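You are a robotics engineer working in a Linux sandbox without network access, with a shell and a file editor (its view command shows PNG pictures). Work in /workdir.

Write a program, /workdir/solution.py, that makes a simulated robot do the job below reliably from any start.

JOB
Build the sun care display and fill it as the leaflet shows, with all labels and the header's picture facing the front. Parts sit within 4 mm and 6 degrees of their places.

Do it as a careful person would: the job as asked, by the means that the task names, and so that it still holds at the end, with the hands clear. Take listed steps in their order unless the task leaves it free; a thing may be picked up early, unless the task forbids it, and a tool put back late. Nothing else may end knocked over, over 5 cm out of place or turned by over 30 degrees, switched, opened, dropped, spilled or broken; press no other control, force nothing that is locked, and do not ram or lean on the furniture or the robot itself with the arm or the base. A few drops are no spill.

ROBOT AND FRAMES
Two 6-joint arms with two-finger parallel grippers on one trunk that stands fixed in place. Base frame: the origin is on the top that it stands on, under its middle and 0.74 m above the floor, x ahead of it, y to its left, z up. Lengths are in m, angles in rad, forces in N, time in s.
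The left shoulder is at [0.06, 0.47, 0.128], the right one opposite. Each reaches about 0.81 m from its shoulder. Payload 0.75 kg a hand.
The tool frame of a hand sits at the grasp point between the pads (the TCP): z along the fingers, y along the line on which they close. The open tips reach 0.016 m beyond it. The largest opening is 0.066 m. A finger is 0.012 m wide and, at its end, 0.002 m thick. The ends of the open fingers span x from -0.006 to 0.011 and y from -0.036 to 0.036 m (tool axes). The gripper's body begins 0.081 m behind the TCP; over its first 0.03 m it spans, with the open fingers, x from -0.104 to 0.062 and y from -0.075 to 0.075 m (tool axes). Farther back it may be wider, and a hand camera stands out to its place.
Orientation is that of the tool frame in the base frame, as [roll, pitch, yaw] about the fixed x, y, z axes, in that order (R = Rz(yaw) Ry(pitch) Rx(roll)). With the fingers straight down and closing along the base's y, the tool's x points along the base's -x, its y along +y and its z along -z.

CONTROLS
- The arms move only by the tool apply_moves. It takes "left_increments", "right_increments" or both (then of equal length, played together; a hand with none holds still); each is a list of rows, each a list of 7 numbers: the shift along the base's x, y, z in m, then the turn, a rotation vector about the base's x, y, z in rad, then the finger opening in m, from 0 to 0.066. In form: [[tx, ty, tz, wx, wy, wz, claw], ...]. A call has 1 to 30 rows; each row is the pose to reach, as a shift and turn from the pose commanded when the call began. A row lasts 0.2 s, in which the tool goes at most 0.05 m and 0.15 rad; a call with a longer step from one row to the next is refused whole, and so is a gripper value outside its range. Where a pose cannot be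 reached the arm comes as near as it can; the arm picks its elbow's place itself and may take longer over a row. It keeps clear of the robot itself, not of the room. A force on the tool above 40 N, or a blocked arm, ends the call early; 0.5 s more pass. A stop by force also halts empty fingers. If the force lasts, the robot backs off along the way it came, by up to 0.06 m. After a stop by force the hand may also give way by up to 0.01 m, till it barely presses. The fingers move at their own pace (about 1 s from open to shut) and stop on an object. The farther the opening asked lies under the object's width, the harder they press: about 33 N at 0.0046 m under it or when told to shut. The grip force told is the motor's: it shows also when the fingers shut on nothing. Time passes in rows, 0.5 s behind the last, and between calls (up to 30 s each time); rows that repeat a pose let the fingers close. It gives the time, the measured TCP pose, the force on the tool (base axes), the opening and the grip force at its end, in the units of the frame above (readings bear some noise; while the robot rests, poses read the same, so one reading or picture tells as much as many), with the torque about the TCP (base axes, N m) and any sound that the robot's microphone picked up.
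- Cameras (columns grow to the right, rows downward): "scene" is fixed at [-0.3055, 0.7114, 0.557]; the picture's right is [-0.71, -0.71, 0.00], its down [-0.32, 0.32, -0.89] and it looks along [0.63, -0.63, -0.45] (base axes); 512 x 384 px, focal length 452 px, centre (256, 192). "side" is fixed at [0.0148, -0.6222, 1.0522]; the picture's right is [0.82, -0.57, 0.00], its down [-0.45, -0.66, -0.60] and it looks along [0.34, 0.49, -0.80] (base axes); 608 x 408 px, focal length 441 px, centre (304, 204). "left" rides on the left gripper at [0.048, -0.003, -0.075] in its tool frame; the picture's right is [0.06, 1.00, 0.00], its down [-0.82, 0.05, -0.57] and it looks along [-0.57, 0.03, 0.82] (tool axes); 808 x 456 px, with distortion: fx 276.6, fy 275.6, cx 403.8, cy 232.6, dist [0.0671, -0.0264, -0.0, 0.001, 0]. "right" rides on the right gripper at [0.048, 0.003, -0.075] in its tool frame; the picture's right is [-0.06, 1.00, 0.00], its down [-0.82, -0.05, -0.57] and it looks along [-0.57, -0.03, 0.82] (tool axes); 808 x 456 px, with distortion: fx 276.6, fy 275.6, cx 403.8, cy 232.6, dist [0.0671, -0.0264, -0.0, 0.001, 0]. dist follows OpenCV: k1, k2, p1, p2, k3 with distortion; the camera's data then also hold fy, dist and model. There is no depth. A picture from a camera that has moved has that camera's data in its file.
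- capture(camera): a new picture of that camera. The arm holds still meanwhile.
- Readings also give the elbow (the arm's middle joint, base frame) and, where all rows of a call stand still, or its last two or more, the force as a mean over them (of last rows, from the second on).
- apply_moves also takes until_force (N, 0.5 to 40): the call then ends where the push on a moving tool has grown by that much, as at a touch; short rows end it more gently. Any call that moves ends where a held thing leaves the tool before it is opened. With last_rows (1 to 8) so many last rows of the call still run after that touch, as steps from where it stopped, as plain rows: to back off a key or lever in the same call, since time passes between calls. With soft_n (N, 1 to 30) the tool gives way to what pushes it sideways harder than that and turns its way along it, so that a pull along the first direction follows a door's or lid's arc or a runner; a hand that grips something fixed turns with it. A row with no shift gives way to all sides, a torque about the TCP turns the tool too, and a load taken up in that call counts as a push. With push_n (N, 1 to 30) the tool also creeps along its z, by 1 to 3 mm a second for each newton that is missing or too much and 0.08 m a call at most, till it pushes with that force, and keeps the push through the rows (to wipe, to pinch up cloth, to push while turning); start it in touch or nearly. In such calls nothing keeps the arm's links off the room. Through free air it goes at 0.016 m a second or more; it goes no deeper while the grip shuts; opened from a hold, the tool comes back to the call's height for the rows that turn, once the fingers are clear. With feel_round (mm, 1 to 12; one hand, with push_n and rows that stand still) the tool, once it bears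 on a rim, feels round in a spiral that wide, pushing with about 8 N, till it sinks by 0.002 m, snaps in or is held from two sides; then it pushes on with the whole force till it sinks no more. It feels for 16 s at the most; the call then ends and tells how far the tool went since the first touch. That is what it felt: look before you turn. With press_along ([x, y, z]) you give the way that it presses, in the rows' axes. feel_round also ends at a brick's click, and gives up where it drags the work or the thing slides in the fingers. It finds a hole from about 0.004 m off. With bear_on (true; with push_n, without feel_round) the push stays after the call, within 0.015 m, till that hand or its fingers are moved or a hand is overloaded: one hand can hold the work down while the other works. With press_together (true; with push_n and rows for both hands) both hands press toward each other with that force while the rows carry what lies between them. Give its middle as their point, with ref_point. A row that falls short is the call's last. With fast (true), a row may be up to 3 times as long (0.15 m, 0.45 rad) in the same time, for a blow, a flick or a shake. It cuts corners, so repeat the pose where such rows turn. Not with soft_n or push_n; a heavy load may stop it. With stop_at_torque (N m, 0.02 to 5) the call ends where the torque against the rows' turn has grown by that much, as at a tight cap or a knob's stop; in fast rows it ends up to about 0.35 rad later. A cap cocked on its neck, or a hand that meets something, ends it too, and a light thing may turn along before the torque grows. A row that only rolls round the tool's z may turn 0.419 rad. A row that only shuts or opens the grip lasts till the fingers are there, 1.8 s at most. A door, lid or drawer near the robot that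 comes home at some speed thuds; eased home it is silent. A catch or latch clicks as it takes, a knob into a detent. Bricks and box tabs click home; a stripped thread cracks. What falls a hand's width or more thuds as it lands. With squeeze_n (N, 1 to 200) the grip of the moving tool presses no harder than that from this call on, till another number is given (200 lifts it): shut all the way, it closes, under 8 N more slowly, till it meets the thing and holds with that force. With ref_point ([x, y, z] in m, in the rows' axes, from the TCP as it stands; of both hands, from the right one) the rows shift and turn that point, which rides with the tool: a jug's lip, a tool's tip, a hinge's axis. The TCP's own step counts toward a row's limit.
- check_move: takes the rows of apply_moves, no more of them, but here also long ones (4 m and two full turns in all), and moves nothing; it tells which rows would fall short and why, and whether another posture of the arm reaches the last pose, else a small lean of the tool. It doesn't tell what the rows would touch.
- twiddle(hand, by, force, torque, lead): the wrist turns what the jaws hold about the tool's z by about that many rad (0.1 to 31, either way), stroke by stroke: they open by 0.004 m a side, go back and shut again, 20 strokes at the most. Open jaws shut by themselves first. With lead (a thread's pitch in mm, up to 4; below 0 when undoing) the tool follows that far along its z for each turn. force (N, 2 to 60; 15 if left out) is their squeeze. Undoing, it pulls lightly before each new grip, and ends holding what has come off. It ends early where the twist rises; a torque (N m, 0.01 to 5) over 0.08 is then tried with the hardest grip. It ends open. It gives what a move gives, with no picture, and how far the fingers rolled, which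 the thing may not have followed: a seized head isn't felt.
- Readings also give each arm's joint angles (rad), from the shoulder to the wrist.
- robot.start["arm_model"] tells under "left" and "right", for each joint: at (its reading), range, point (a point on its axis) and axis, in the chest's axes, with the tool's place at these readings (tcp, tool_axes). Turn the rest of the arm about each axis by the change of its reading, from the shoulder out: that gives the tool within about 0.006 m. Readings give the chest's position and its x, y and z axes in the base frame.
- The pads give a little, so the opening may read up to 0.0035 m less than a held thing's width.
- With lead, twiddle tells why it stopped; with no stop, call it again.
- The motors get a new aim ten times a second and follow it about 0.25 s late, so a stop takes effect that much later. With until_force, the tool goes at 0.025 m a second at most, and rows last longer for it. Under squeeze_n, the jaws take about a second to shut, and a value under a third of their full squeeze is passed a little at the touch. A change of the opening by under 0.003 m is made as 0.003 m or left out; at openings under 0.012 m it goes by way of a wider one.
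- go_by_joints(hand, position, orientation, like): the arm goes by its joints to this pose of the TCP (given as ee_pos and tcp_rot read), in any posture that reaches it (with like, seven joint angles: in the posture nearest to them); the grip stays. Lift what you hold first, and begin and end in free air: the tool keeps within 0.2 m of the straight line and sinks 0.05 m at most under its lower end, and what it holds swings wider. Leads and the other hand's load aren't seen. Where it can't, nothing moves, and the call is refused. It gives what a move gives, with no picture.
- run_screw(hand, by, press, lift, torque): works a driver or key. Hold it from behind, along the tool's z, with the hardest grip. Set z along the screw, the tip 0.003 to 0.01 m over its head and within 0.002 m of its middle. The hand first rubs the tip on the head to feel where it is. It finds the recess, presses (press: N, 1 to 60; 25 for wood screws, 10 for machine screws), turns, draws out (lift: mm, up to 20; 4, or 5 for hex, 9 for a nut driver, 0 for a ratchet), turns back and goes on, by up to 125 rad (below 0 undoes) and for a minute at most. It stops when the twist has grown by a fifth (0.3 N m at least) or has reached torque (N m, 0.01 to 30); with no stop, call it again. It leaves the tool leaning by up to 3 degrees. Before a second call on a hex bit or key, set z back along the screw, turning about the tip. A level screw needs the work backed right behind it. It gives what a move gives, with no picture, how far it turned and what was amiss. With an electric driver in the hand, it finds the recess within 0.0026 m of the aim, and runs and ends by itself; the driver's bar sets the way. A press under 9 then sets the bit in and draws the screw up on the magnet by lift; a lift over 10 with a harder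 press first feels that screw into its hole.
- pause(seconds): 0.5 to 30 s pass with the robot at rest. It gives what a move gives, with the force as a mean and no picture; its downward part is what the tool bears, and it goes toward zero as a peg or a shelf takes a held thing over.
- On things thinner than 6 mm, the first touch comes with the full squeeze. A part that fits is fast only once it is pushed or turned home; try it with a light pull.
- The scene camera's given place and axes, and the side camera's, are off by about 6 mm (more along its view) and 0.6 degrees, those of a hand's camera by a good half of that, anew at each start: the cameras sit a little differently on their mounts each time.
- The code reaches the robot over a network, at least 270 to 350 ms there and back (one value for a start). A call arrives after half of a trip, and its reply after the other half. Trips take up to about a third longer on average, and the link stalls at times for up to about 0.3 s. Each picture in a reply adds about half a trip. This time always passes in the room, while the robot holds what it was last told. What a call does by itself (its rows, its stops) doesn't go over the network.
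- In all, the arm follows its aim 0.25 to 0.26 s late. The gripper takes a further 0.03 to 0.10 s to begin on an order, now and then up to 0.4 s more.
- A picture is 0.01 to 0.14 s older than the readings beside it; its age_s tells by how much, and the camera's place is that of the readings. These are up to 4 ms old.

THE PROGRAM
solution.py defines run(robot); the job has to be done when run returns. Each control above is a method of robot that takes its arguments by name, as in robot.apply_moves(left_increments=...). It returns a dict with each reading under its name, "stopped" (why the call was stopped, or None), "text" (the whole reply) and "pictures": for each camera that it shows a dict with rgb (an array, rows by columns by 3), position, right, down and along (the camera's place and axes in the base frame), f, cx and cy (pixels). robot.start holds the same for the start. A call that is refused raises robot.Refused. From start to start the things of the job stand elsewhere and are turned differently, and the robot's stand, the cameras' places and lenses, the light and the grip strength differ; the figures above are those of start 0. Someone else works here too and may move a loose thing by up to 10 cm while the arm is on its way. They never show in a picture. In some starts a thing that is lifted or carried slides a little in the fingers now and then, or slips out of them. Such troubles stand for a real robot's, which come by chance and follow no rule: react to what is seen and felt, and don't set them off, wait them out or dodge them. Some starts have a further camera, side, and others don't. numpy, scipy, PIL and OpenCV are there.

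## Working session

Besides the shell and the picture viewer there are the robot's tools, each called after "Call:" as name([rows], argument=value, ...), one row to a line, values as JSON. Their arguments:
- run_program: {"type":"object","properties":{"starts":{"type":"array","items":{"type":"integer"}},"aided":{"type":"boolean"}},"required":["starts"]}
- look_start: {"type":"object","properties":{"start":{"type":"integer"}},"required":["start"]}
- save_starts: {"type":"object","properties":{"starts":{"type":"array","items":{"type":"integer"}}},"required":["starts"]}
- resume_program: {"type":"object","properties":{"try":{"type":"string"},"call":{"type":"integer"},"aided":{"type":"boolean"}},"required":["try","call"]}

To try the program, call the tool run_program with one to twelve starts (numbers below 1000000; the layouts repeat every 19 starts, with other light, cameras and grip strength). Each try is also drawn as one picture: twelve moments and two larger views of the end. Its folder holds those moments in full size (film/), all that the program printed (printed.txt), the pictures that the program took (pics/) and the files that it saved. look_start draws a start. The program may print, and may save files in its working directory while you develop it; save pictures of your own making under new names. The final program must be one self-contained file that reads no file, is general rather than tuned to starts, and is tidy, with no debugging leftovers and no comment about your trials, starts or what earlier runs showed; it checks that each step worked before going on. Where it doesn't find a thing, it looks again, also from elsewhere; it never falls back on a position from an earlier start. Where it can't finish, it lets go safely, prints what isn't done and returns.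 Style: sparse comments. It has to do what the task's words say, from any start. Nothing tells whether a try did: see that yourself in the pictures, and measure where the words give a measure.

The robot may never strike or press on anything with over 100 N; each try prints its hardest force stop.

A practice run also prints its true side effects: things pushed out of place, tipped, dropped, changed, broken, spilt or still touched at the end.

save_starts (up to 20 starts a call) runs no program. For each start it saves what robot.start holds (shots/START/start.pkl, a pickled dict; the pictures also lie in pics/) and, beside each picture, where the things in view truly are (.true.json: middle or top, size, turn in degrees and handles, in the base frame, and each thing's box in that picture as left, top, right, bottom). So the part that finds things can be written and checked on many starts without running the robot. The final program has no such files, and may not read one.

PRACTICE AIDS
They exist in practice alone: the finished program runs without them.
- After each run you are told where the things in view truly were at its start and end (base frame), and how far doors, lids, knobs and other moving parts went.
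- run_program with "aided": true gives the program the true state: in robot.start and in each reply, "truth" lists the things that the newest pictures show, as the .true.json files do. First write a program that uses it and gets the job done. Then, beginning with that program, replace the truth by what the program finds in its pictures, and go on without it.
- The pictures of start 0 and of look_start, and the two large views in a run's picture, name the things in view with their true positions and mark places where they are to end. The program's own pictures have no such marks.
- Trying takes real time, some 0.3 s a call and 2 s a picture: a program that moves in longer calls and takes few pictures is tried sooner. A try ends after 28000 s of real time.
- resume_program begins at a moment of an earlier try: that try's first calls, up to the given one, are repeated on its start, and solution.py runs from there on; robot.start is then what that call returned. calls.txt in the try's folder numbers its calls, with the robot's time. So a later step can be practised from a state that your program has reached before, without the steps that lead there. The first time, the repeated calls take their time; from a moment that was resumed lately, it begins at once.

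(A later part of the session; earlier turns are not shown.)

```bash
cd /workdir && ls -la . src dev tmp runs && wc -l src/* dev/*
```

```text
.:
total 72
drwxr-xr-x  9 agent agent  4096 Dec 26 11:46 .
drwxr-xr-x 22 root  root   4096 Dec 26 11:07 ..
drwxr-xr-x  2 agent agent  4096 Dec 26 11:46 dev
drwxr-xr-x  2 agent agent  4096 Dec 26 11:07 pics
drwxr-xr-x 13 agent agent  4096 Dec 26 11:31 runs
drwxr-xr-x 21 agent agent  4096 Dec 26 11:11 shots
-rw-r--r--  1 agent agent 29411 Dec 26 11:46 solution.py
drwxr-xr-x  2 agent agent  4096 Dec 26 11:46 src
drwxr-xr-x  3 agent agent  4096 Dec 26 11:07 start0
drwxr-xr-x  2 agent agent  4096 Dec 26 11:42 tmp

dev:
total 32
drwxr-xr-x 2 agent agent 4096 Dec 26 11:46 .
drwxr-xr-x 9 agent agent 4096 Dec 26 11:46 ..
-rw-r--r-- 1 agent agent 3819 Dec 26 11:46 collect.py
-rw-r--r-- 1 agent agent 1144 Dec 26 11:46 fake.py
-rw-r--r-- 1 agent agent 3378 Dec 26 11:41 fit0.py
-rw-r--r-- 1 agent agent 1674 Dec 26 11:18 g0.py
-rw-r--r-- 1 agent agent 1866 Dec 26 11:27 kin.py
-rw-r--r-- 1 agent agent 1610 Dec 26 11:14 x0.py

runs:
total 52
drwxr-xr-x 13 agent agent 4096 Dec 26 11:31 .
drwxr-xr-x  9 agent agent 4096 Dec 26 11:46 ..
drwxr-xr-x  4 agent agent 4096 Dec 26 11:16 002_start0
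drwxr-xr-x  4 agent agent 4096 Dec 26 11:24 003_start4
drwxr-xr-x  4 agent agent 4096 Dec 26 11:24 003_start8
drwxr-xr-x  4 agent agent 4096 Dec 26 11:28 004_start10
drwxr-xr-x  4 agent agent 4096 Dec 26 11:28 004_start12
drwxr-xr-x  4 agent agent 4096 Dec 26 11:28 004_start4
drwxr-xr-x  4 agent agent 4096 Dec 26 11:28 004_start8
drwxr-xr-x  4 agent agent 4096 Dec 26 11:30 005_start10
drwxr-xr-x  4 agent agent 4096 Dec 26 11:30 005_start4
drwxr-xr-x  4 agent agent 4096 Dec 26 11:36 006_start10
drwxr-xr-x  4 agent agent 4096 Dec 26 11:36 006_start4

src:
total 44
drwxr-xr-x 2 agent agent  4096 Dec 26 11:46 .
drwxr-xr-x 9 agent agent  4096 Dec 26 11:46 ..
-rw-r--r-- 1 agent agent  2495 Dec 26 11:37 a_base.py
-rw-r--r-- 1 agent agent  4100 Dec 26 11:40 b_shape.py
-rw-r--r-- 1 agent agent 10448 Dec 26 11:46 c_see.py
-rw-r--r-- 1 agent agent  8549 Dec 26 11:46 e_arm.py

tmp:
total 6824
drwxr-xr-x 2 agent agent    4096 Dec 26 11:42 .
drwxr-xr-x 9 agent agent    4096 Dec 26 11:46 ..
-rw-r--r-- 1 agent agent 1374755 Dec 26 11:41 a.png
-rw-r--r-- 1 agent agent     552 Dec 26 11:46 a.py
-rw-r--r-- 1 agent agent    1237 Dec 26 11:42 b.py
-rw-r--r-- 1 agent agent   56470 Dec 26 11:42 cal.pkl
-rw-r--r-- 1 agent agent     622 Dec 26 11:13 cam.py
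-rw-r--r-- 1 agent agent   33106 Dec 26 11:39 fleft.png
-rw-r--r-- 1 agent agent   33891 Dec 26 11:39 fright.png
-rw-r--r-- 1 agent agent    1501 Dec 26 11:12 lay.py
-rw-r--r-- 1 agent agent    1701 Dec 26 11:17 leaf.py
-rw-r--r-- 1 agent agent  801000 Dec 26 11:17 m1.png
-rw-r--r-- 1 agent agent 4636766 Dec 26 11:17 m2.png
-rw-r--r-- 1 agent agent     817 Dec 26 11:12 mont.py
-rw-r--r-- 1 agent agent     306 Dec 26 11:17 v.py
  114 src/a_base.py
   97 src/b_shape.py
  187 src/c_see.py
  182 src/e_arm.py
   67 dev/collect.py
   19 dev/fake.py
   59 dev/fit0.py
   31 dev/g0.py
   33 dev/kin.py
   29 dev/x0.py
  818 total
```

```bash
cd /workdir && cat src/a_base.py src/b_shape.py src/c_see.py
```

```text
"""Builds the sun care display and fills it, steering both arms by their hand cameras."""
import base64
import zlib

import cv2
import numpy as np
from scipy.spatial import ConvexHull
from scipy.spatial.transform import Rotation

UP = np.array([0.0, 0.0, 1.0])
DEG = np.pi / 180
MM = 0.001


class Trouble(Exception):
    """A step did not work out."""


# ---------------------------------------------------------------- poses

def rx(a):
    c, s = np.cos(a), np.sin(a)
    return np.array([[1, 0, 0], [0, c, -s], [0, s, c]])


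def ry(a):
    c, s = np.cos(a), np.sin(a)
    return np.array([[c, 0, s], [0, 1, 0], [-s, 0, c]])


def rz(a):
    c, s = np.cos(a), np.sin(a)
    return np.array([[c, -s, 0], [s, c, 0], [0, 0, 1]])


def turn(vector):
    return cv2.Rodrigues(np.array(vector, float))[0]


def turn_of(R):
    return Rotation.from_matrix(R[:3, :3]).as_rotvec()


def pose(p=(0, 0, 0), R=None):
    T = np.eye(4)
    T[:3, 3] = p
    if R is not None:
        T[:3, :3] = R
    return T


def inv(T):
    return pose(-T[:3, 3] @ T[:3, :3], T[:3, :3].T)


def apply(T, points):
    return np.asarray(points) @ T[:3, :3].T + T[:3, 3]


def nudge(x):
    """The pose of a small shift x[:3] and turn x[3:]."""
    return pose(x[:3], turn(x[3:]))


def offset(A, B):
    """The x for which A @ nudge(x) is B."""
    D = inv(A) @ B
    return np.r_[D[:3, 3], turn_of(D)]


def shifted(T, by):
    return pose(T[:3, 3] + by, T[:3, :3])


def between(A, B, share):
    return A @ nudge(offset(A, B) * share)


def adjoint(T):
    """Carries a nudge of the frame T over to the frame in which T is given."""
    R, p = T[:3, :3], T[:3, 3]
    return np.block([[R, np.cross(p, R.T).T], [np.zeros((3, 3)), R]])


def spread(shift, angle):
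    """A covariance of nudges from deviations in mm and degrees."""
    return np.diag(np.r_[np.broadcast_to(shift, 3) * MM, np.broadcast_to(angle, 3) * DEG] ** 2)


def unit(v):
    return v / np.maximum(np.linalg.norm(v, axis=-1, keepdims=True), 1e-12)


def wrap(a):
    return (a + np.pi) % (2 * np.pi) - np.pi


def yaw_of(T):
    return np.arctan2(T[1, 0] - T[0, 1], T[0, 0] + T[1, 1])


def lean_of(T):
    return np.arccos(np.clip(T[2, 2], -1, 1))


def upright(T, z=None):
    return pose([T[0, 3], T[1, 3], T[2, 3] if z is None else z], rz(yaw_of(T)))


def pointing(heading, lean=0.0, flip=False):
    """Tool axes with the fingers leaning from straight down toward a heading."""
    return rz(heading) @ ry(np.pi - lean) @ rz(np.pi * flip)


# ---------------------------------------------------------------- shapes

class Solid:
    """A convex body."""

    def __init__(self, corners):
        self.corners = np.array(corners, float)
        self.planes = np.unique(np.round(ConvexHull(self.corners).equations, 6), axis=0)
        self.middle = (self.corners.min(0) + self.corners.max(0)) / 2
        self.radius = np.linalg.norm(self.corners - self.middle, axis=1).max()

    def distance(self, points):
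        return (points @ self.planes[:, :3].T + self.planes[:, 3]).max(-1)

    def hides(self, eye, points, grow=0.0):
        at_eye = self.planes[:, :3] @ eye + self.planes[:, 3] - grow
        slope = (points - eye) @ self.planes[:, :3].T
        slope[np.abs(slope) < 1e-12] = 1e-12
        t = -at_eye / slope
        enter = np.where(slope < 0, t, 0).max(1)
        leave = np.where(slope > 0, t, 1).min(1)
        return np.maximum(enter, 0) < np.minimum(leave, 1)


def block(low, high):
    return Solid([[x, y, z] for x in (low[0], high[0]) for y in (low[1], high[1]) for z in (low[2], high[2])])


def rectangle(x0, x1, y0, y1, z):
    return np.array([[x0, y0, z], [x1, y0, z], [x1, y1, z], [x0, y1, z]], float)


def ellipse(a, b, z, x=0.0, y=0.0, n=40):
    t = np.arange(n) * 2 * np.pi / n
    return np.c_[x + a * np.cos(t), y + b * np.sin(t), np.full(n, z)]


class Shape:
    """Points on a thing's edges with the two faces that meet there, and the bodies that fill it.

    Lengths are given in mm. The origin is under the middle, and -y is the front.
    """

    def __init__(self, step=3.0):
        self.step, self.rows, self.solids = step, [], []

    def edge(self, a, b, face, other, marked, dark=(0, 0, 0)):
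        n = max(1, round(np.linalg.norm(b - a) / self.step))
        for share in (np.arange(n) + 0.5) / n:
            self.rows.append(np.r_[(a + (b - a) * share) * MM, unit(b - a), face, other, dark, marked])

    def skin(self, rings, marked=None):
        """The surface through rings that run counterclockwise about the way from the first to the last."""
        rings = np.array(rings, float)
        ahead = np.roll(rings, -1, axis=1)
        faces = unit(np.cross(ahead[1:] - rings[:-1], rings[1:] - ahead[:-1]))
        way = np.broadcast_to(unit(rings[-1].mean(0) - rings[0].mean(0)), faces[:1].shape)
        stack = np.concatenate([-way, faces, way])
        for i, j in np.ndindex(rings.shape[:2]):
            sharp = stack[i, j] @ stack[i + 1, j] < 0.85
            self.edge(rings[i, j], ahead[i, j], stack[i, j], stack[i + 1, j], sharp if marked is None else i in marked)
            if i + 1 < len(rings):
                self.edge(rings[i, j], rings[i + 1, j], faces[i, j], faces[i, j - 1], faces[i, j] @ faces[i, j - 1] < 0.85)
        return self

    def fill(self, *rings):
        self.solids.append(Solid(np.vstack([r[::1 + len(r) // 14] for r in rings]) * MM))
        return self

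    def box(self, x, y, z0, z1):
        rings = [rectangle(-x / 2, x / 2, -y / 2, y / 2, z) for z in (z0, z1)]
        return self.skin(rings).fill(*rings)

    def plate(self, outline, y0, y1):
        """A flat piece whose outline (x, z) runs counterclockwise as seen from the front."""
        return self.skin([[(x, y, z) for x, z in outline] for y in (y1, y0)])

    def hole(self, ring):
        for a, b in zip(ring, np.roll(ring, -1, axis=0)):
            self.edge(a, b, UP, UP, True, np.cross(UP, unit(b - a)))
        return self

    def done(self):
        rows = np.array(self.rows)
        self.points, self.along, self.face, self.other, self.dark = np.split(rows[:, :15], 5, axis=1)
        self.marked = rows[:, 15] > 0
        self.corners = np.vstack([s.corners for s in self.solids] or [self.points])
        return self

    def outline(self, eye):
        """Which points lie on an edge that shows toward an eye, and which of them on the silhouette."""
        sight = unit(eye - self.points)
        a, b = (self.face * sight).sum(1), (self.other * sight).sum(1)
        rim = (a > 0) != (b > 0)
        return rim | (self.marked & (np.minimum(a, b) > 0.1)), rim


# ---------------------------------------------------------------- pictures

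MOUNT = {hand: pose([0.048, -0.003 * side, -0.075], rz((90 - 3.4 * side) * DEG) @ rx(-35.1 * DEG))
         for hand, side in (("left", 1), ("right", -1))}


class View:
    """A hand camera's picture. Poses given to its methods are in the camera's frame."""

    def __init__(self, picture):
        self.rgb = np.ascontiguousarray(picture["rgb"][..., :3])
        self.image = cv2.GaussianBlur(self.rgb.astype(np.float32), (0, 0), 0.6)
        self.light = cv2.GaussianBlur((self.rgb / np.float32(255)) ** np.float32(2.1) * 255, (0, 0), 0.6)
        self.focal = np.array([picture["f"], picture.get("fy", picture["f"])])
        self.centre = np.array([picture["cx"], picture["cy"]])
        self.lens = np.array(picture.get("dist", np.zeros(5)), float)
        axes = np.array([picture["right"], picture["down"], picture["along"]]).T
        self.told = pose(picture["position"], Rotation.from_matrix(axes).as_matrix())
        self.size = np.array(self.rgb.shape[1::-1])
        self.free = np.ones(self.rgb.shape[:2], np.uint8)
        self.ridges = None

    def project(self, points):
        n = points[..., :2] / np.maximum(points[..., 2:], 1e-3)
        x, y = n[..., 0], n[..., 1]
        r = np.minimum(x * x + y * y, 3.2)
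        k1, k2, p1, p2 = self.lens[:4]
        g = 1 + k1 * r + k2 * r * r
        bent = np.stack([x * g + 2 * p1 * x * y + p2 * (r + 2 * x * x), y * g + p1 * (r + 2 * y * y) + 2 * p2 * x * y], -1)
        return bent * self.focal + self.centre

    def sample(self, pixels, image=None):
        grid = pixels.reshape(-1, pixels.shape[-2], 2).astype(np.float32)
        out = cv2.remap(self.image if image is None else image, grid, None, cv2.INTER_LINEAR, borderMode=cv2.BORDER_REPLICATE)
        return out.reshape(pixels.shape[:-1] + out.shape[2:])

    def sees(self, points, blockers=(), grow=0.0):
        """Which points lie in the picture, hidden neither by the fingers nor by blockers (pose, solids)."""
        pixels = self.project(points)
        ok = (points[:, 2] > 0.02) & (pixels > 3).all(1) & (pixels < self.size - 4).all(1)
        spot = pixels[ok].astype(int)
        ok[ok] = self.free[spot[:, 1], spot[:, 0]] > 0
        for X, solids in blockers:
            back = inv(X)
            for solid in solids:
                middle = apply(X, solid.middle)
                near = np.flatnonzero(ok)
                near = near[np.linalg.norm(np.cross(unit(points[near]), middle), axis=1) < solid.radius + abs(grow)]
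                if len(near):
                    ok[near] = ~solid.hides(back[:3, 3], apply(back, points[near]), grow)
        return ok

    def trace(self, shape, X, blockers=()):
        """The shape's visible edge points: index, pixel, normal, sign of the change in brightness along it."""
        index = np.flatnonzero(shape.outline(inv(X)[:3, 3])[0])
        points = apply(X, shape.points[index])
        ok = self.sees(points, [(X, shape.solids)], -0.5 * MM)
        ok[ok] = self.sees(points[ok], blockers, 0.8 * MM)
        index, points = index[ok], points[ok]
        pixels = self.project(points)
        run = self.project(points + 1e-4 * shape.along[index] @ X[:3, :3].T) - pixels
        ok = np.linalg.norm(run, axis=1) > 0.25e-4 * self.focal[0] / points[:, 2]
        normals = unit(run[:, ::-1] * [-1, 1])
        inward = self.project(points + 1e-4 * shape.dark[index] @ X[:3, :3].T) - pixels
        sign = -np.sign(np.round((inward * normals).sum(1), 9))
        return index[ok], pixels[ok], normals[ok], sign[ok]

    def edges(self, pixels, normals, sign, reach):
        """For each point, how far along its normal the likeliest edge lies, and how strong that is."""
        steps = np.arange(-np.ceil(reach) - 1.5, np.ceil(reach) + 1.6, 0.5)
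        grid = pixels[:, None] + steps[:, None] * normals[:, None]
        side = normals[:, None, ::-1] * [-1, 1]
        colours = sum(self.sample(grid + k * side, self.light) for k in (-1, 0, 1)) / 3
        change = colours[:, 2:] - colours[:, :-2]
        strength = np.linalg.norm(change, axis=2) * 40 / (colours.mean((1, 2))[:, None] + 12) ** 0.9
        strength[change.sum(2) * sign[:, None] < 0] = 0
        a, b, c = strength[:, :-2], strength[:, 1:-1], strength[:, 2:]
        where = steps[2:-2]
        score = np.where((b >= a) & (b > c), np.minimum(b, 25) * np.exp(-(where / reach) ** 2), 0)
        score *= self.sample(grid[:, 2:-2], self.free)
        pick = np.arange(len(pixels)), score.argmax(1)
        a, b, c = a[pick], b[pick], c[pick]
        return where[pick[1]] + 0.25 * np.clip((a - c) / np.minimum(a - 2 * b + c, -1e-6), -1, 1), b * (score[pick] > 0)

    def slopes(self, points, X, normals):
        """How each point moves along its normal with a nudge of X."""
        c = apply(X, points)
        n = normals * self.focal / c[:, 2:]
        pull = np.c_[n, -(n * c[:, :2]).sum(1) / c[:, 2]] @ X[:3, :3]
        return np.c_[pull, np.cross(points, pull)]

    def refine(self, shape, X, expected, doubt, blockers=(), reaches=(5, 4, 3, 2, 1.5, 1.5)):
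        """Pulls the shape onto the picture's edges, starting at X."""
        prior = np.linalg.inv(doubt)
        for reach in reaches:
            index, pixels, normals, sign = self.trace(shape, X, blockers)
            if len(index) < 12:
                return None
            gap, strength = self.edges(pixels, normals, sign, reach)
            J, away = self.slopes(shape.points[index], X, normals), offset(X, expected)
            trust = np.clip((strength - 2.5) / 8, 0, 1) * min(1.0, 40 / len(index)) / 0.5 ** 2
            x = np.zeros(6)
            for _ in range(4):
                w = trust / (1 + ((gap - J @ x) / (0.35 * reach)) ** 2) ** 2
                info = J.T @ (J * w[:, None])
                x = np.linalg.solve(info + prior, J.T @ (w * gap) + prior @ away)
            X = X @ nudge(x)
        hit = (strength > 3.5) & (np.abs(gap - J @ x) < 0.9)
        return Fit(X, info, np.linalg.inv(info + prior), hit, index, (x - away) @ prior @ (x - away))

    def ridge_maps(self):
        """Edge strength by direction, at half size and widened a little."""
        if self.ridges is None:
            gx, gy = (cv2.Sobel(self.image, cv2.CV_32F, *d, scale=1 / 8) for d in ((1, 0), (0, 1)))
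            gain = 100 / (self.image.mean(2) + 60) * self.free
            xx, xy, yy = (cv2.blur((a * b).sum(2), (3, 3)) for a, b in ((gx, gx), (gx, gy), (gy, gy)))
            maps = []
            for a in np.arange(8) * np.pi / 8:
                across = np.maximum(np.cos(a) ** 2 * xx + np.sin(2 * a) * xy + np.sin(a) ** 2 * yy, 0)
                ridge = np.clip((np.sqrt(across) - 1.5 * np.sqrt(np.maximum(xx + yy - across, 0))) * gain / 8, 0, 1)
                maps.append(cv2.GaussianBlur(cv2.dilate(ridge, np.ones((3, 3))), (0, 0), 1.5)[::2, ::2])
            self.ridges = np.pad(maps, ((0, 0), (1, 1), (1, 1)))
        return self.ridges

    def find(self, shape, expected, doubt, blockers=()):
        """The best fit of the shape within the doubt about its expected pose."""
        index, pixels, normals, _ = self.trace(shape, expected, blockers)
        if len(index) < 12:
            return None
        index, pixels, normals = (v[::1 + len(index) // 160] for v in (index, pixels, normals))
        points = shape.points[index]
        J = self.slopes(points, expected, normals)
        root = np.linalg.cholesky(doubt)
        sizes, ways = np.linalg.eigh((J @ root).T @ (J @ root) / len(J))
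        starts = [expected]
        if sizes.sum() > 1.5 ** 2:
            maps = self.ridge_maps()
            facing = np.round(np.arctan2(normals[:, 1], normals[:, 0]) * 8 / np.pi).astype(int) % 8
            flow = np.stack([self.slopes(points, expected, np.eye(2)[k] + 0 * normals) @ root for k in (0, 1)], 1)
            rng = np.random.default_rng(0)
            tries = rng.normal(size=(int(np.clip(40 * np.prod(np.maximum(np.sqrt(sizes) / 2, 1)), 300, 20000)), 6))
            for shrink in (0.3, 0.12, 0):
                spot = np.round((pixels + np.einsum("nij,kj->kni", flow, tries)) / 2).astype(int) + 1
                spot = np.clip(spot, 0, np.array(maps.shape[:0:-1]) - 1)
                score = maps[facing, spot[..., 1], spot[..., 0]].mean(1) - 0.004 * (tries ** 2).sum(1)
                tries = tries[np.argsort(-score)]
                best = []
                for t in tries[:400]:
                    if len(best) < 12 and all(((t - b) @ ways) ** 2 @ sizes > 3 ** 2 for b in best):
                        best.append(t)
                tries = np.vstack([best, np.repeat(best, 120, 0) + rng.normal(size=(120 * len(best), 6)) * shrink])
            starts += [expected @ nudge(root @ t) for t in best[:4]]
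        fits = [self.refine(shape, X, expected, doubt, blockers) for X in starts]
        return max((f for f in fits if f), key=lambda f: f.merit, default=None)


class Fit:
    """A shape's pose in a camera's frame, with what the picture tells about it."""

    def __init__(self, X, info, doubt, hit, index, surprise):
        self.X, self.info, self.doubt, self.hit, self.index, self.surprise = X, info, doubt, hit, index, surprise
        self.count, self.share = int(hit.sum()), float(hit.mean())
        self.merit = self.count / (len(hit) + 20) - 0.002 * surprise


def finger_edges(gap):
    shape = Shape(1.5)
    for s in (-1, 1):
        near, outer, far, root, knee = (np.array([x, s * (gap / 2 / MM + y), z]) for x, y, z in (
            (8.6, 0, 15.8), (8.6, 2.1, 15.8), (-0.9, 0, 15.8), (-19.6, 5.2, -34.7), (17, 19, -24.7)))
        shape.edge(near, far, UP, -UP, True, (0, s, 0))
        shape.edge(far, root, UP, -UP, True, (0, s, 0))
        shape.edge(outer, knee, UP, -UP, True, (-1, 0, 0))
    shape.done().outline = lambda eye: (shape.marked, shape.marked)
    return shape


def mask_fingers(view, mount, gap):
    for s in (-1, 1):
        for piece in ([(8.6, 0, 15.8), (8.6, 2.1, 15.8), (-0.9, 0, 15.8), (-32, 8.6, -68), (20, 25, -40), (0, 40, -62)],
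                      [(21.5, 12, -36), (21.5, 40, -36), (21.5, 70, -36), (0, 70, -66), (-20, 12, -66)]):
            corners = (np.array(piece) + [0, gap / 2 / MM, 0]) * [1, s, 1] * MM
            hull = cv2.convexHull(np.round(view.project(apply(inv(mount), corners))).astype(np.int32))
            cv2.fillConvexPoly(view.free, hull, 0)
            cv2.polylines(view.free, [hull], True, 0, 7)
```

```bash
cd /workdir && cat src/e_arm.py dev/collect.py dev/fit0.py dev/fake.py
```

```text
# ---------------------------------------------------------------- arms

SIDE = {"left": 1, "right": -1}
UPPER, ELBOW_OUT, FORE, HAND = 0.3, 0.0597, 0.2999, 0.1997
LOW = np.array([-2.9, -1.2, 0.5, -2.2, 0.25, -2.98])
HIGH = np.array([2.9, 1.18, 2.75, 2.2, 2.13, 2.98])
OPEN = 0.066


def frames(q, shoulder):
    """Tool poses, elbows and wrists for rows of joint angles."""
    q = np.atleast_2d(q)
    c, s, zero = np.cos(q), np.sin(q), np.zeros(len(q))

    def about(axis, j):
        rows = ([c[:, j], zero, s[:, j], zero, zero + 1, zero, -s[:, j], zero, c[:, j]] if axis == "y" else
                [c[:, j], -s[:, j], zero, s[:, j], c[:, j], zero, zero, zero, zero + 1])
        return np.stack(rows, 1).reshape(-1, 3, 3)

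    upper = about("z", 0) @ about("y", 1)
    fore = upper @ about("y", 2)
    elbow = shoulder + upper @ [ELBOW_OUT, 0, UPPER]
    wrist = elbow + fore[:, :, 2] * FORE
    T = np.tile(np.eye(4), (len(q), 1, 1))
    T[:, :3, :3] = fore @ about("z", 3) @ about("y", 4) @ about("z", 5)
    T[:, :3, 3] = wrist + T[:, :3, 2] * HAND
    return T, elbow, wrist


def angles(T, shoulder):
    """Joint angles for tool poses, with the elbow up; NaN where out of reach."""
    w = T[..., :3, 3] - T[..., :3, 2] * HAND - shoulder
    waist, out = np.arctan2(w[..., 1], w[..., 0]), np.hypot(w[..., 0], w[..., 1])
    a, bend = np.hypot(ELBOW_OUT, UPPER), np.arctan2(ELBOW_OUT, UPPER)
    cos = (out ** 2 + w[..., 2] ** 2 - a * a - FORE ** 2) / (2 * a * FORE)
    e = np.arccos(np.where(np.abs(cos) <= 1, cos, np.nan))
    lift = np.arctan2(out, w[..., 2]) - np.arctan2(FORE * np.sin(e), a + FORE * np.cos(e)) - bend
    pitch = lift + e + bend
    c0, s0, c1, s1 = np.cos(waist), np.sin(waist), np.cos(pitch), np.sin(pitch)
    fore = np.stack([np.stack([c0 * c1, s0 * c1, -s1], -1), np.stack([-s0, c0, 0 * c0], -1),
                     np.stack([c0 * s1, s0 * s1, c1], -1)], -2)
    M = fore @ T[..., :3, :3]
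    return np.stack([waist, lift, e + bend, np.arctan2(M[..., 1, 2], M[..., 0, 2]),
                     np.arccos(np.clip(M[..., 2, 2], -1, 1)), np.arctan2(M[..., 2, 1], -M[..., 2, 0])], -1)


def within(q):
    return ((q >= LOW) & (q <= HIGH)).all(-1)


class Arm:
    """One arm, steered in its joints so that their sag and friction can be made up for."""

    def __init__(self, robot, hand):
        self.robot, self.hand, self.side = robot, hand, SIDE[hand]
        self.shoulder = np.array(robot.start["arm_model"][hand]["point"][1]) + robot.start["chest position"]
        self.error = np.zeros(6)
        self.mount = MOUNT[hand]
        self.aim, self.jaw, self.load = None, OPEN, None
        self.way = np.zeros(6)
        self.drag = np.array([2.5, 18.5, 7.0, 1.5, 4.5, 3.0]) * 1e-3
        self.droop = np.zeros(6)
        self.read(robot.start)

    def read(self, reply):
        T = pose(reply[self.hand + "_ee_pos"], Rotation.from_euler("xyz", reply[self.hand + "_tcp_rot"]).as_matrix())
        self.reading = angles(T, self.shoulder)
        self.gap = reply[self.hand + "_finger_gap"]

    @property
    def q(self):
        return self.reading + self.error

    @property
    def tool(self):
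        return self.pose_at(self.q)

    def pose_at(self, q):
        return frames(q, self.shoulder)[0][0]

    def solve(self, T):
        q = angles(T, self.shoulder)
        return q if within(q).all() else None

    def command(self, q, way):
        """What to ask of the joints so that they come to rest at q when turning these ways."""
        T, elbow, wrist = (v[0] for v in frames(q, self.shoulder))
        out = np.array([np.cos(q[0]), np.sin(q[0]), 0])
        e, w, t = ((p - self.shoulder) @ out for p in (elbow, wrist, T[:3, 3]))
        weight = 3.9 * e + 4.4 * (e + w) + 3.9 * (w + t), 4.4 * (w - e) + 3.9 * (w + t - 2 * e)
        sag = np.array([0, 2.8 * weight[0], 2.4 * weight[1], 0, 0, 0]) * 1e-3 + self.droop
        drag = self.drag * [1, 0.66 + 0.045 * weight[0], 1, 1, 1, 1]
        return q - self.error - sag + drag * way

    def anchor(self):
        """Makes the commanded pose known, leaving the arm where it is."""
        self.aim, self.way = self.command(self.q, 0), np.zeros(6)
        T = self.pose_at(self.aim)
        like = np.insert(self.aim * [-self.side, 1, 1, -self.side, 1, -self.side], 2, 0)
        self.read(self.robot.go_by_joints(hand=self.hand, position=T[:3, 3].tolist(), like=like.tolist(),
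                                          orientation=Rotation.from_matrix(T[:3, :3]).as_euler("xyz").tolist()))

    def play(self, aims, jaw=None, **options):
        """Runs joint commands as rows. Returns why they were cut short, or None."""
        if self.aim is None:
            self.anchor()
        self.jaw = self.jaw if jaw is None else float(np.clip(jaw, 0, OPEN))
        rows, last = [], self.aim
        for aim in aims:
            step = offset(self.pose_at(last), self.pose_at(aim))
            n = int(max(np.linalg.norm(step[:3]) / 0.047, np.linalg.norm(step[3:]) / 0.143)) + 1
            rows += [last + (aim - last) * (k + 1) / n for k in range(n)]
            last = aim
        for first in range(0, len(rows), 30):
            part, start = rows[first:first + 30], self.pose_at(self.aim)
            moves = [[*map(float, T[:3, 3] - start[:3, 3]), *map(float, turn_of(T @ inv(start))), self.jaw]
                     for T in frames(part, self.shoulder)[0]]
            reply = self.robot.apply_moves(**{self.hand + "_increments": moves}, **options)
            self.read(reply)
            self.aim = part[-1]
            if reply["stopped"] or "out of reach" in reply["text"]:
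                self.anchor()
                return reply["stopped"] or "out of reach"
        return None

    def follow(self, path, speed=1.0, jaw=None):
        """Goes through joint waypoints, easing in and out."""
        if self.aim is None:
            self.anchor()
        path = np.vstack([self.q, path])
        fine = np.vstack([np.linspace(a, b, 8, endpoint=False) for a, b in zip(path, path[1:])] + [path[-1]])
        T = frames(fine, self.shoulder)[0]
        shift = np.linalg.norm(np.diff(T[:, :3, 3], axis=0), axis=1)
        angle = Rotation.from_matrix(T[1:, :3, :3] @ T[:-1, :3, :3].transpose(0, 2, 1)).magnitude()
        length = np.r_[0, np.cumsum(np.maximum(shift / 0.04, angle / 0.13))] / speed
        n = int(np.ceil(length[-1])) + 2
        pace = np.minimum(1, np.minimum(np.arange(n) + 0.7, np.arange(n)[::-1] + 0.35) / 2)
        marks = np.cumsum(pace) / pace.sum() * length[-1]
        rows = np.vstack([self.q, np.stack([np.interp(marks, length, fine[:, j]) for j in range(6)], 1)])
        aims = []
        for k in range(1, n + 1):
            coming = rows[min(k + 2, n)] - rows[max(min(k - 1, n - 4), 0)]
            self.way = np.where(np.abs(coming) > 0.0012, np.sign(coming), self.way)
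            if k == 1:
                aims.append((self.aim + self.command(rows[0], self.way)) / 2)
            aims.append(self.command(rows[k], self.way))
        return self.play(aims, jaw)

    def line(self, T, speed=0.5, jaw=None):
        """Goes straight to a tool pose."""
        start = self.tool
        step = offset(start, T)
        n = int(np.linalg.norm(step[:3]) / 0.015 + np.linalg.norm(step[3:]) / 0.1) + 1
        path = angles(np.array([between(start, T, (k + 1) / n) for k in range(n)]), self.shoulder)
        if np.isnan(path).any() or np.abs(np.diff(np.vstack([self.q, path]), axis=0)).max() > 1:
            raise Trouble("the way is out of reach")
        return self.follow(path, speed, jaw)

    def settle(self, T, point=(0, 0, 0), tolerance=(0.6, 0.6, 1.5), tries=5):
        """Corrects till a point of the tool is within so many mm, along the base's axes, of its place under T."""
        for _ in range(tries):
            miss = (apply(self.tool, point) - apply(T, point)) / MM / tolerance
            if max(np.hypot(*miss[:2]), abs(miss[2])) < 1 and np.linalg.norm(offset(self.tool, T)[3:]) < 1.0 * DEG:
                return True
            self.line(T, 0.3)
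        return False

    def set_jaw(self, jaw, **options):
        if self.aim is None:
            self.anchor()
        return self.play([self.aim], jaw, **options)

    def look(self):
        picture = self.robot.capture(camera=self.hand)["pictures"][self.hand]
        view = View(picture)
        view.arm = self
        view.reading = angles(view.told @ inv(MOUNT[self.hand]), self.shoulder)
        view.camera = self.tool @ self.mount
        mask_fingers(view, self.mount, self.gap)
        return view


import pickle,time
LOG=[];MOV=[]
class Spy:
    def __init__(s,r): s.r=r;s.start=r.start;s.Refused=r.Refused
    def __getattr__(s,n):
        def f(**k):
            m=getattr(s.r,n)(**k);s.last=m
            extra=[l for l in m['text'].split('\n') if not l.startswith(('left_','right_','t:','chest','taken')) and 'allow a turn' not in l]
            if extra and n!='check_move': print(n,extra)
            return m
        return f
def run(robot):
    R=Spy(robot);LOG.append(dict(robot.start))
    tr=robot.start['truth'];get=lambda n:[np.array(t['centre']) for t in tr if t['name'].startswith(n)]
    arms={h:Arm(R,h) for h in SIDE};c=get('display plinth')[0]
    def go(a,T,lift=.2):
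        q=a.solve(T)
        if q is None: return False
        path=[]
        for U in(a.tool,T):
            u=a.solve(shifted(U,[0,0,max(0,lift-U[2,3])]))
            if u is not None: path.append(u)
        a.follow(path+[q]);MOV.append((a.hand,'far',q,a.q,a.aim,a.way));return True
    def snap(a,tag):
        v=a.look();m=dict(R.last);m.update(tag=tag,gap=a.gap,reading=a.reading);LOG.append(m)
    def around(a,p,tag,azs,d=.1,z=.15,lean=0):
        for az in azs:
            T=pose([p[0]-d*np.cos(az*DEG),p[1]-d*np.sin(az*DEG),z],pointing(az*DEG,lean*DEG))
            w=apply(T,[[-.11,0,-.1],[0,0,0],[0,0,-.1]])
            if w[:,0].max()>c[0]+.17 and w[:,1].max()>c[1]-.12 or w[:,0].max()>c[0]+.27 or np.hypot(w[:,0],w[:,1]).min()<.16: continue
            if go(a,T): snap(a,tag)
    park=lambda a:a.follow([[.2*a.side,-.3,1.5,0,1.9,0]])
    for a in arms.values():
        v=View(robot.start['pictures'][a.hand]);a.mount=inv(v.find(finger_edges(a.gap),inv(a.mount),spread(3.5,.3)).X)
        a.line(shifted(a.tool,[-.02,.04*a.side,.05]));park(a)
    L,Rr=arms['left'],arms['right']
    for a in (L,Rr):
        for az,ln,dy in((-10,15,.06),(-50,0,.08),(-90,30,.16)):
            if go(a,pose([c[0]-.09*np.cos(az*DEG),c[1]+dy*a.side,.17],pointing(az*DEG*a.side,ln*DEG))): snap(a,'plinth')
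        for k in range(6):
            T=shifted(a.tool,np.random.default_rng(k).normal(0,.002,3));a.line(T,.3);MOV.append((a.hand,'step',a.solve(T),a.q,a.aim,a.way))
        for dz in(-.02,-.02,.02,.02):
            T=shifted(a.tool,[0,0,dz]);a.line(T,.15);MOV.append((a.hand,'line',a.solve(T),a.q,a.aim,a.way))
        if a is L:
            s=get('shelf support');s=max(s,key=lambda p:p[1])
            around(L,s,'support',(-135,-90,-45,0),.07,.07,20)
            around(L,get('sun topper')[0],'topper',(-90,-45,0,45),.06,.095,15)
            hd=get('header')[0]
            for p,az,ln in(([hd[0]-.17,hd[1]+.03,.2],0,35),([hd[0]-.12,hd[1]+.06,.24],-20,45),([hd[0]-.1,hd[1]+.2,.22],-60,30)):
                if go(L,pose(p,pointing(az*DEG,ln*DEG))): snap(L,'header')
            go(L,pose([.3,.25,.25],pointing(0,0)));park(L)
    around(Rr,get('display shelf')[0],'shelf',(0,45,90),.06,.15)
    for n in('yellow','orange','blue','green','white','cooling','lip'):
        for p in get(n): around(Rr,p,n,(-70,20,110),.075,.145,5)
    go(Rr,pose([.28,-.12,.25],pointing(90*DEG,45*DEG)))
    for az in(0,-90,90):
        if go(L,pose([.28,.1,.2],pointing(az*DEG,0))): snap(Rr,'hand');LOG[-1]['other']=L.reading
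    for y in np.arange(-.2,.01,.05):
        print(y,end=' ')
        for z in(.1,.2,.3):
          for x in(.16,.08,0):
            T=pose([x,y,z],pointing(90*DEG,0));S=Rr.pose_at(Rr.aim);M=pose([.25,-.3,.3],pointing(90*DEG,0))
            if z!=.2 and x!=.08: continue
            t=R.check_move(right_increments=[[*map(float,U[:3,3]-S[:3,3]),*map(float,turn_of(U@inv(S))),.066] for U in(M,pose([x,-.3,z],M[:3,:3]),T)])['text']
            print((x,z),t.split('short by')[1][:8] if 'short by' in t else 'ok',end=' ')
        print()
    pickle.dump(LOG,open('log.pkl','wb'));pickle.dump(MOV,open('mov.pkl','wb'))
import sys,pickle
exec(open('/workdir/src/a_base.py').read());exec(open('/workdir/src/b_shape.py').read())
np.set_printoptions(precision=2,suppress=True,linewidth=200)
exec(open('/workdir/src/c_see.py').read())
sys.path[:0]=['/workdir/tmp','/workdir/dev']
from mont import mont
def draw(v,items,z=1,flip=True):
    im=cv2.resize(v.rgb[:,:,::-1].copy(),None,fx=z,fy=z,interpolation=cv2.INTER_CUBIC)
    for it in items:
        sh,X=it[:2];bl=it[2] if len(it)>2 else ()
        i,px,n,sg=v.trace(sh,X,bl)
        if not len(i): continue
        g,s=v.edges(px,n,sg,1.5)
        for p,ok in zip(px,(s>3.5)&(abs(g)<.9)): cv2.circle(im,tuple(int(round(((x+.5)*z-.5)*8)) for x in p),6,(0,255,0) if ok else (0,0,255),-1,cv2.LINE_AA,3)
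    return im[::-1,::-1].copy() if flip else im
def bundle(build,par,obs,sig=2.,its=6,reach=(4,3,2,2,1.5,1.5)):
    """obs: list of dict(v,X,exp,doubt,arg,grp,bl); build(par,arg)->Shape"""
    keys=list(par);p0=np.array([par[k] for k in keys],float);p=p0.copy()
    for it in range(its):
        H=np.eye(len(p))/sig**2;b=(p0-p)/sig**2;res=[];G={};cache={}
        for k,o in enumerate(obs):
            a=o.get('arg')
            if a not in cache:
                sh=build(dict(zip(keys,p)),a);ds=[]
                for j in range(len(p)):
                    for e in(1e-4,-1e-4):
                        q=p.copy();q[j]+=e;s2=build(dict(zip(keys,q)),a)
                        if len(s2.points)==len(sh.points):break
                    ds.append((s2.points-sh.points)/e)
                cache[a]=sh,np.array(ds)
            sh,ds=cache[a];v=o['v']
            i,px,n,sg=v.trace(sh,o['X'],o.get('bl',()))
            if len(i)<10: continue
            rc=reach[min(it,len(reach)-1)]
            g,s=v.edges(px,n,sg,rc);J=v.slopes(sh.points[i],o['X'],n);Jp=np.einsum('nk,jnk->nj',J[:,:3],ds[:,i])
            w=np.clip((s-2.5)/8,0,1)/(1+(g/(.4*rc))**2)**2/.25;res+=list(g[w>1])
            d=G.setdefault(o.get('grp',k),dict(A=np.linalg.inv(o['doubt']),B=0,a=np.linalg.inv(o['doubt'])@offset(o['X'],o['exp']),os=[]))
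            d['A']=d['A']+J.T@(J*w[:,None]);d['B']=d['B']+J.T@(Jp*w[:,None]);d['a']=d['a']+J.T@(w*g);d['os'].append(o)
            H+=Jp.T@(Jp*w[:,None]);b+=Jp.T@(w*g)
        for d in G.values(): S=np.linalg.solve(d['A'],d['B']);H-=d['B'].T@S;b-=S.T@d['a']
        dp=np.linalg.solve(H,b);p+=dp
        for d in G.values():
            x=np.linalg.solve(d['A'],d['a']-d['B']@dp)
            for o in d['os']: o['X']=o['X']@nudge(x)
    sd=np.sqrt(np.diag(np.linalg.inv(H)))
    print('rms',round(np.std(res),3),len(res),' '.join(f'{k}={a:.2f}({s:.2f})' for k,a,s in zip(keys,p,sd)))
    return dict(zip(keys,p))
def loadviews(d,gaps=None):
    L=pickle.load(open(d+'/log.pkl','rb'));out=[];mt={}
    for h in MOUNT:
        v=View(L[0]['pictures'][h]);mt[h]=inv(v.find(finger_edges(.066),inv(MOUNT[h]),spread(3.5,.3)).X)
    for i,m in enumerate(L[1:]):
        h=list(m['pictures'])[0]
        if h not in MOUNT: continue
        v=View(m['pictures'][h]);v.hand=h;v.mount=mt[h];v.m=m;v.gap=gaps(i) if gaps else m.get('gap',.066);mask_fingers(v,mt[h],v.gap);v.tool=v.told@inv(MOUNT[h]);v.cam=v.tool@mt[h];out.append(v)
    return out,L[0]
def tpose(t): return pose([*t['centre'][:2],t['foot_top_z'][0]],rz(t['yaw']*DEG))
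def camdoubt(v,X,sh=8,an=3):
    A=adjoint(inv(X)@inv(v.mount)@pose([0,0,-.1]));return A@spread(sh,an)@A.T
import pickle,json,glob,numpy as np
from scipy.spatial.transform import Rotation as Rot
import sys;sys.path.insert(0,'/workdir/tmp')
from lay import truth
class Fake:
    class Refused(Exception): pass
    def __init__(s,n):
        s.start=pickle.load(open(f'/workdir/shots/{n}/start.pkl','rb'));s.start['truth']=truth(n);s.m=dict(s.start);s.m['text']='';s.t=0;s.pics=0
    def go_by_joints(s,hand,position,orientation,like): s.m[hand+'_ee_pos']=position;s.m[hand+'_tcp_rot']=orientation;return s.m
    def apply_moves(s,**k):
        for h in('left','right'):
            r=k.get(h+'_increments')
            if r:
                r=np.array(r);assert len(r)<=30;p=np.vstack([np.zeros(7),r]);R=Rot.from_rotvec(p[:,3:6])
                assert np.linalg.norm(np.diff(p[:,:3],axis=0),axis=1).max()<=.05 and (R[1:]*R[:-1].inv()).magnitude().max()<=.15
                s.m[h+'_ee_pos']=s.m[h+'_ee_pos']+r[-1,:3];s.m[h+'_tcp_rot']=(R[-1]*Rot.from_euler('xyz',s.m[h+'_tcp_rot'])).as_euler('xyz');s.m[h+'_finger_gap']=r[-1,6];s.t+=len(r)*.2+.9
        return s.m
    def capture(s,camera): s.pics+=1;return s.m
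    def check_move(s,**k): return s.m
```

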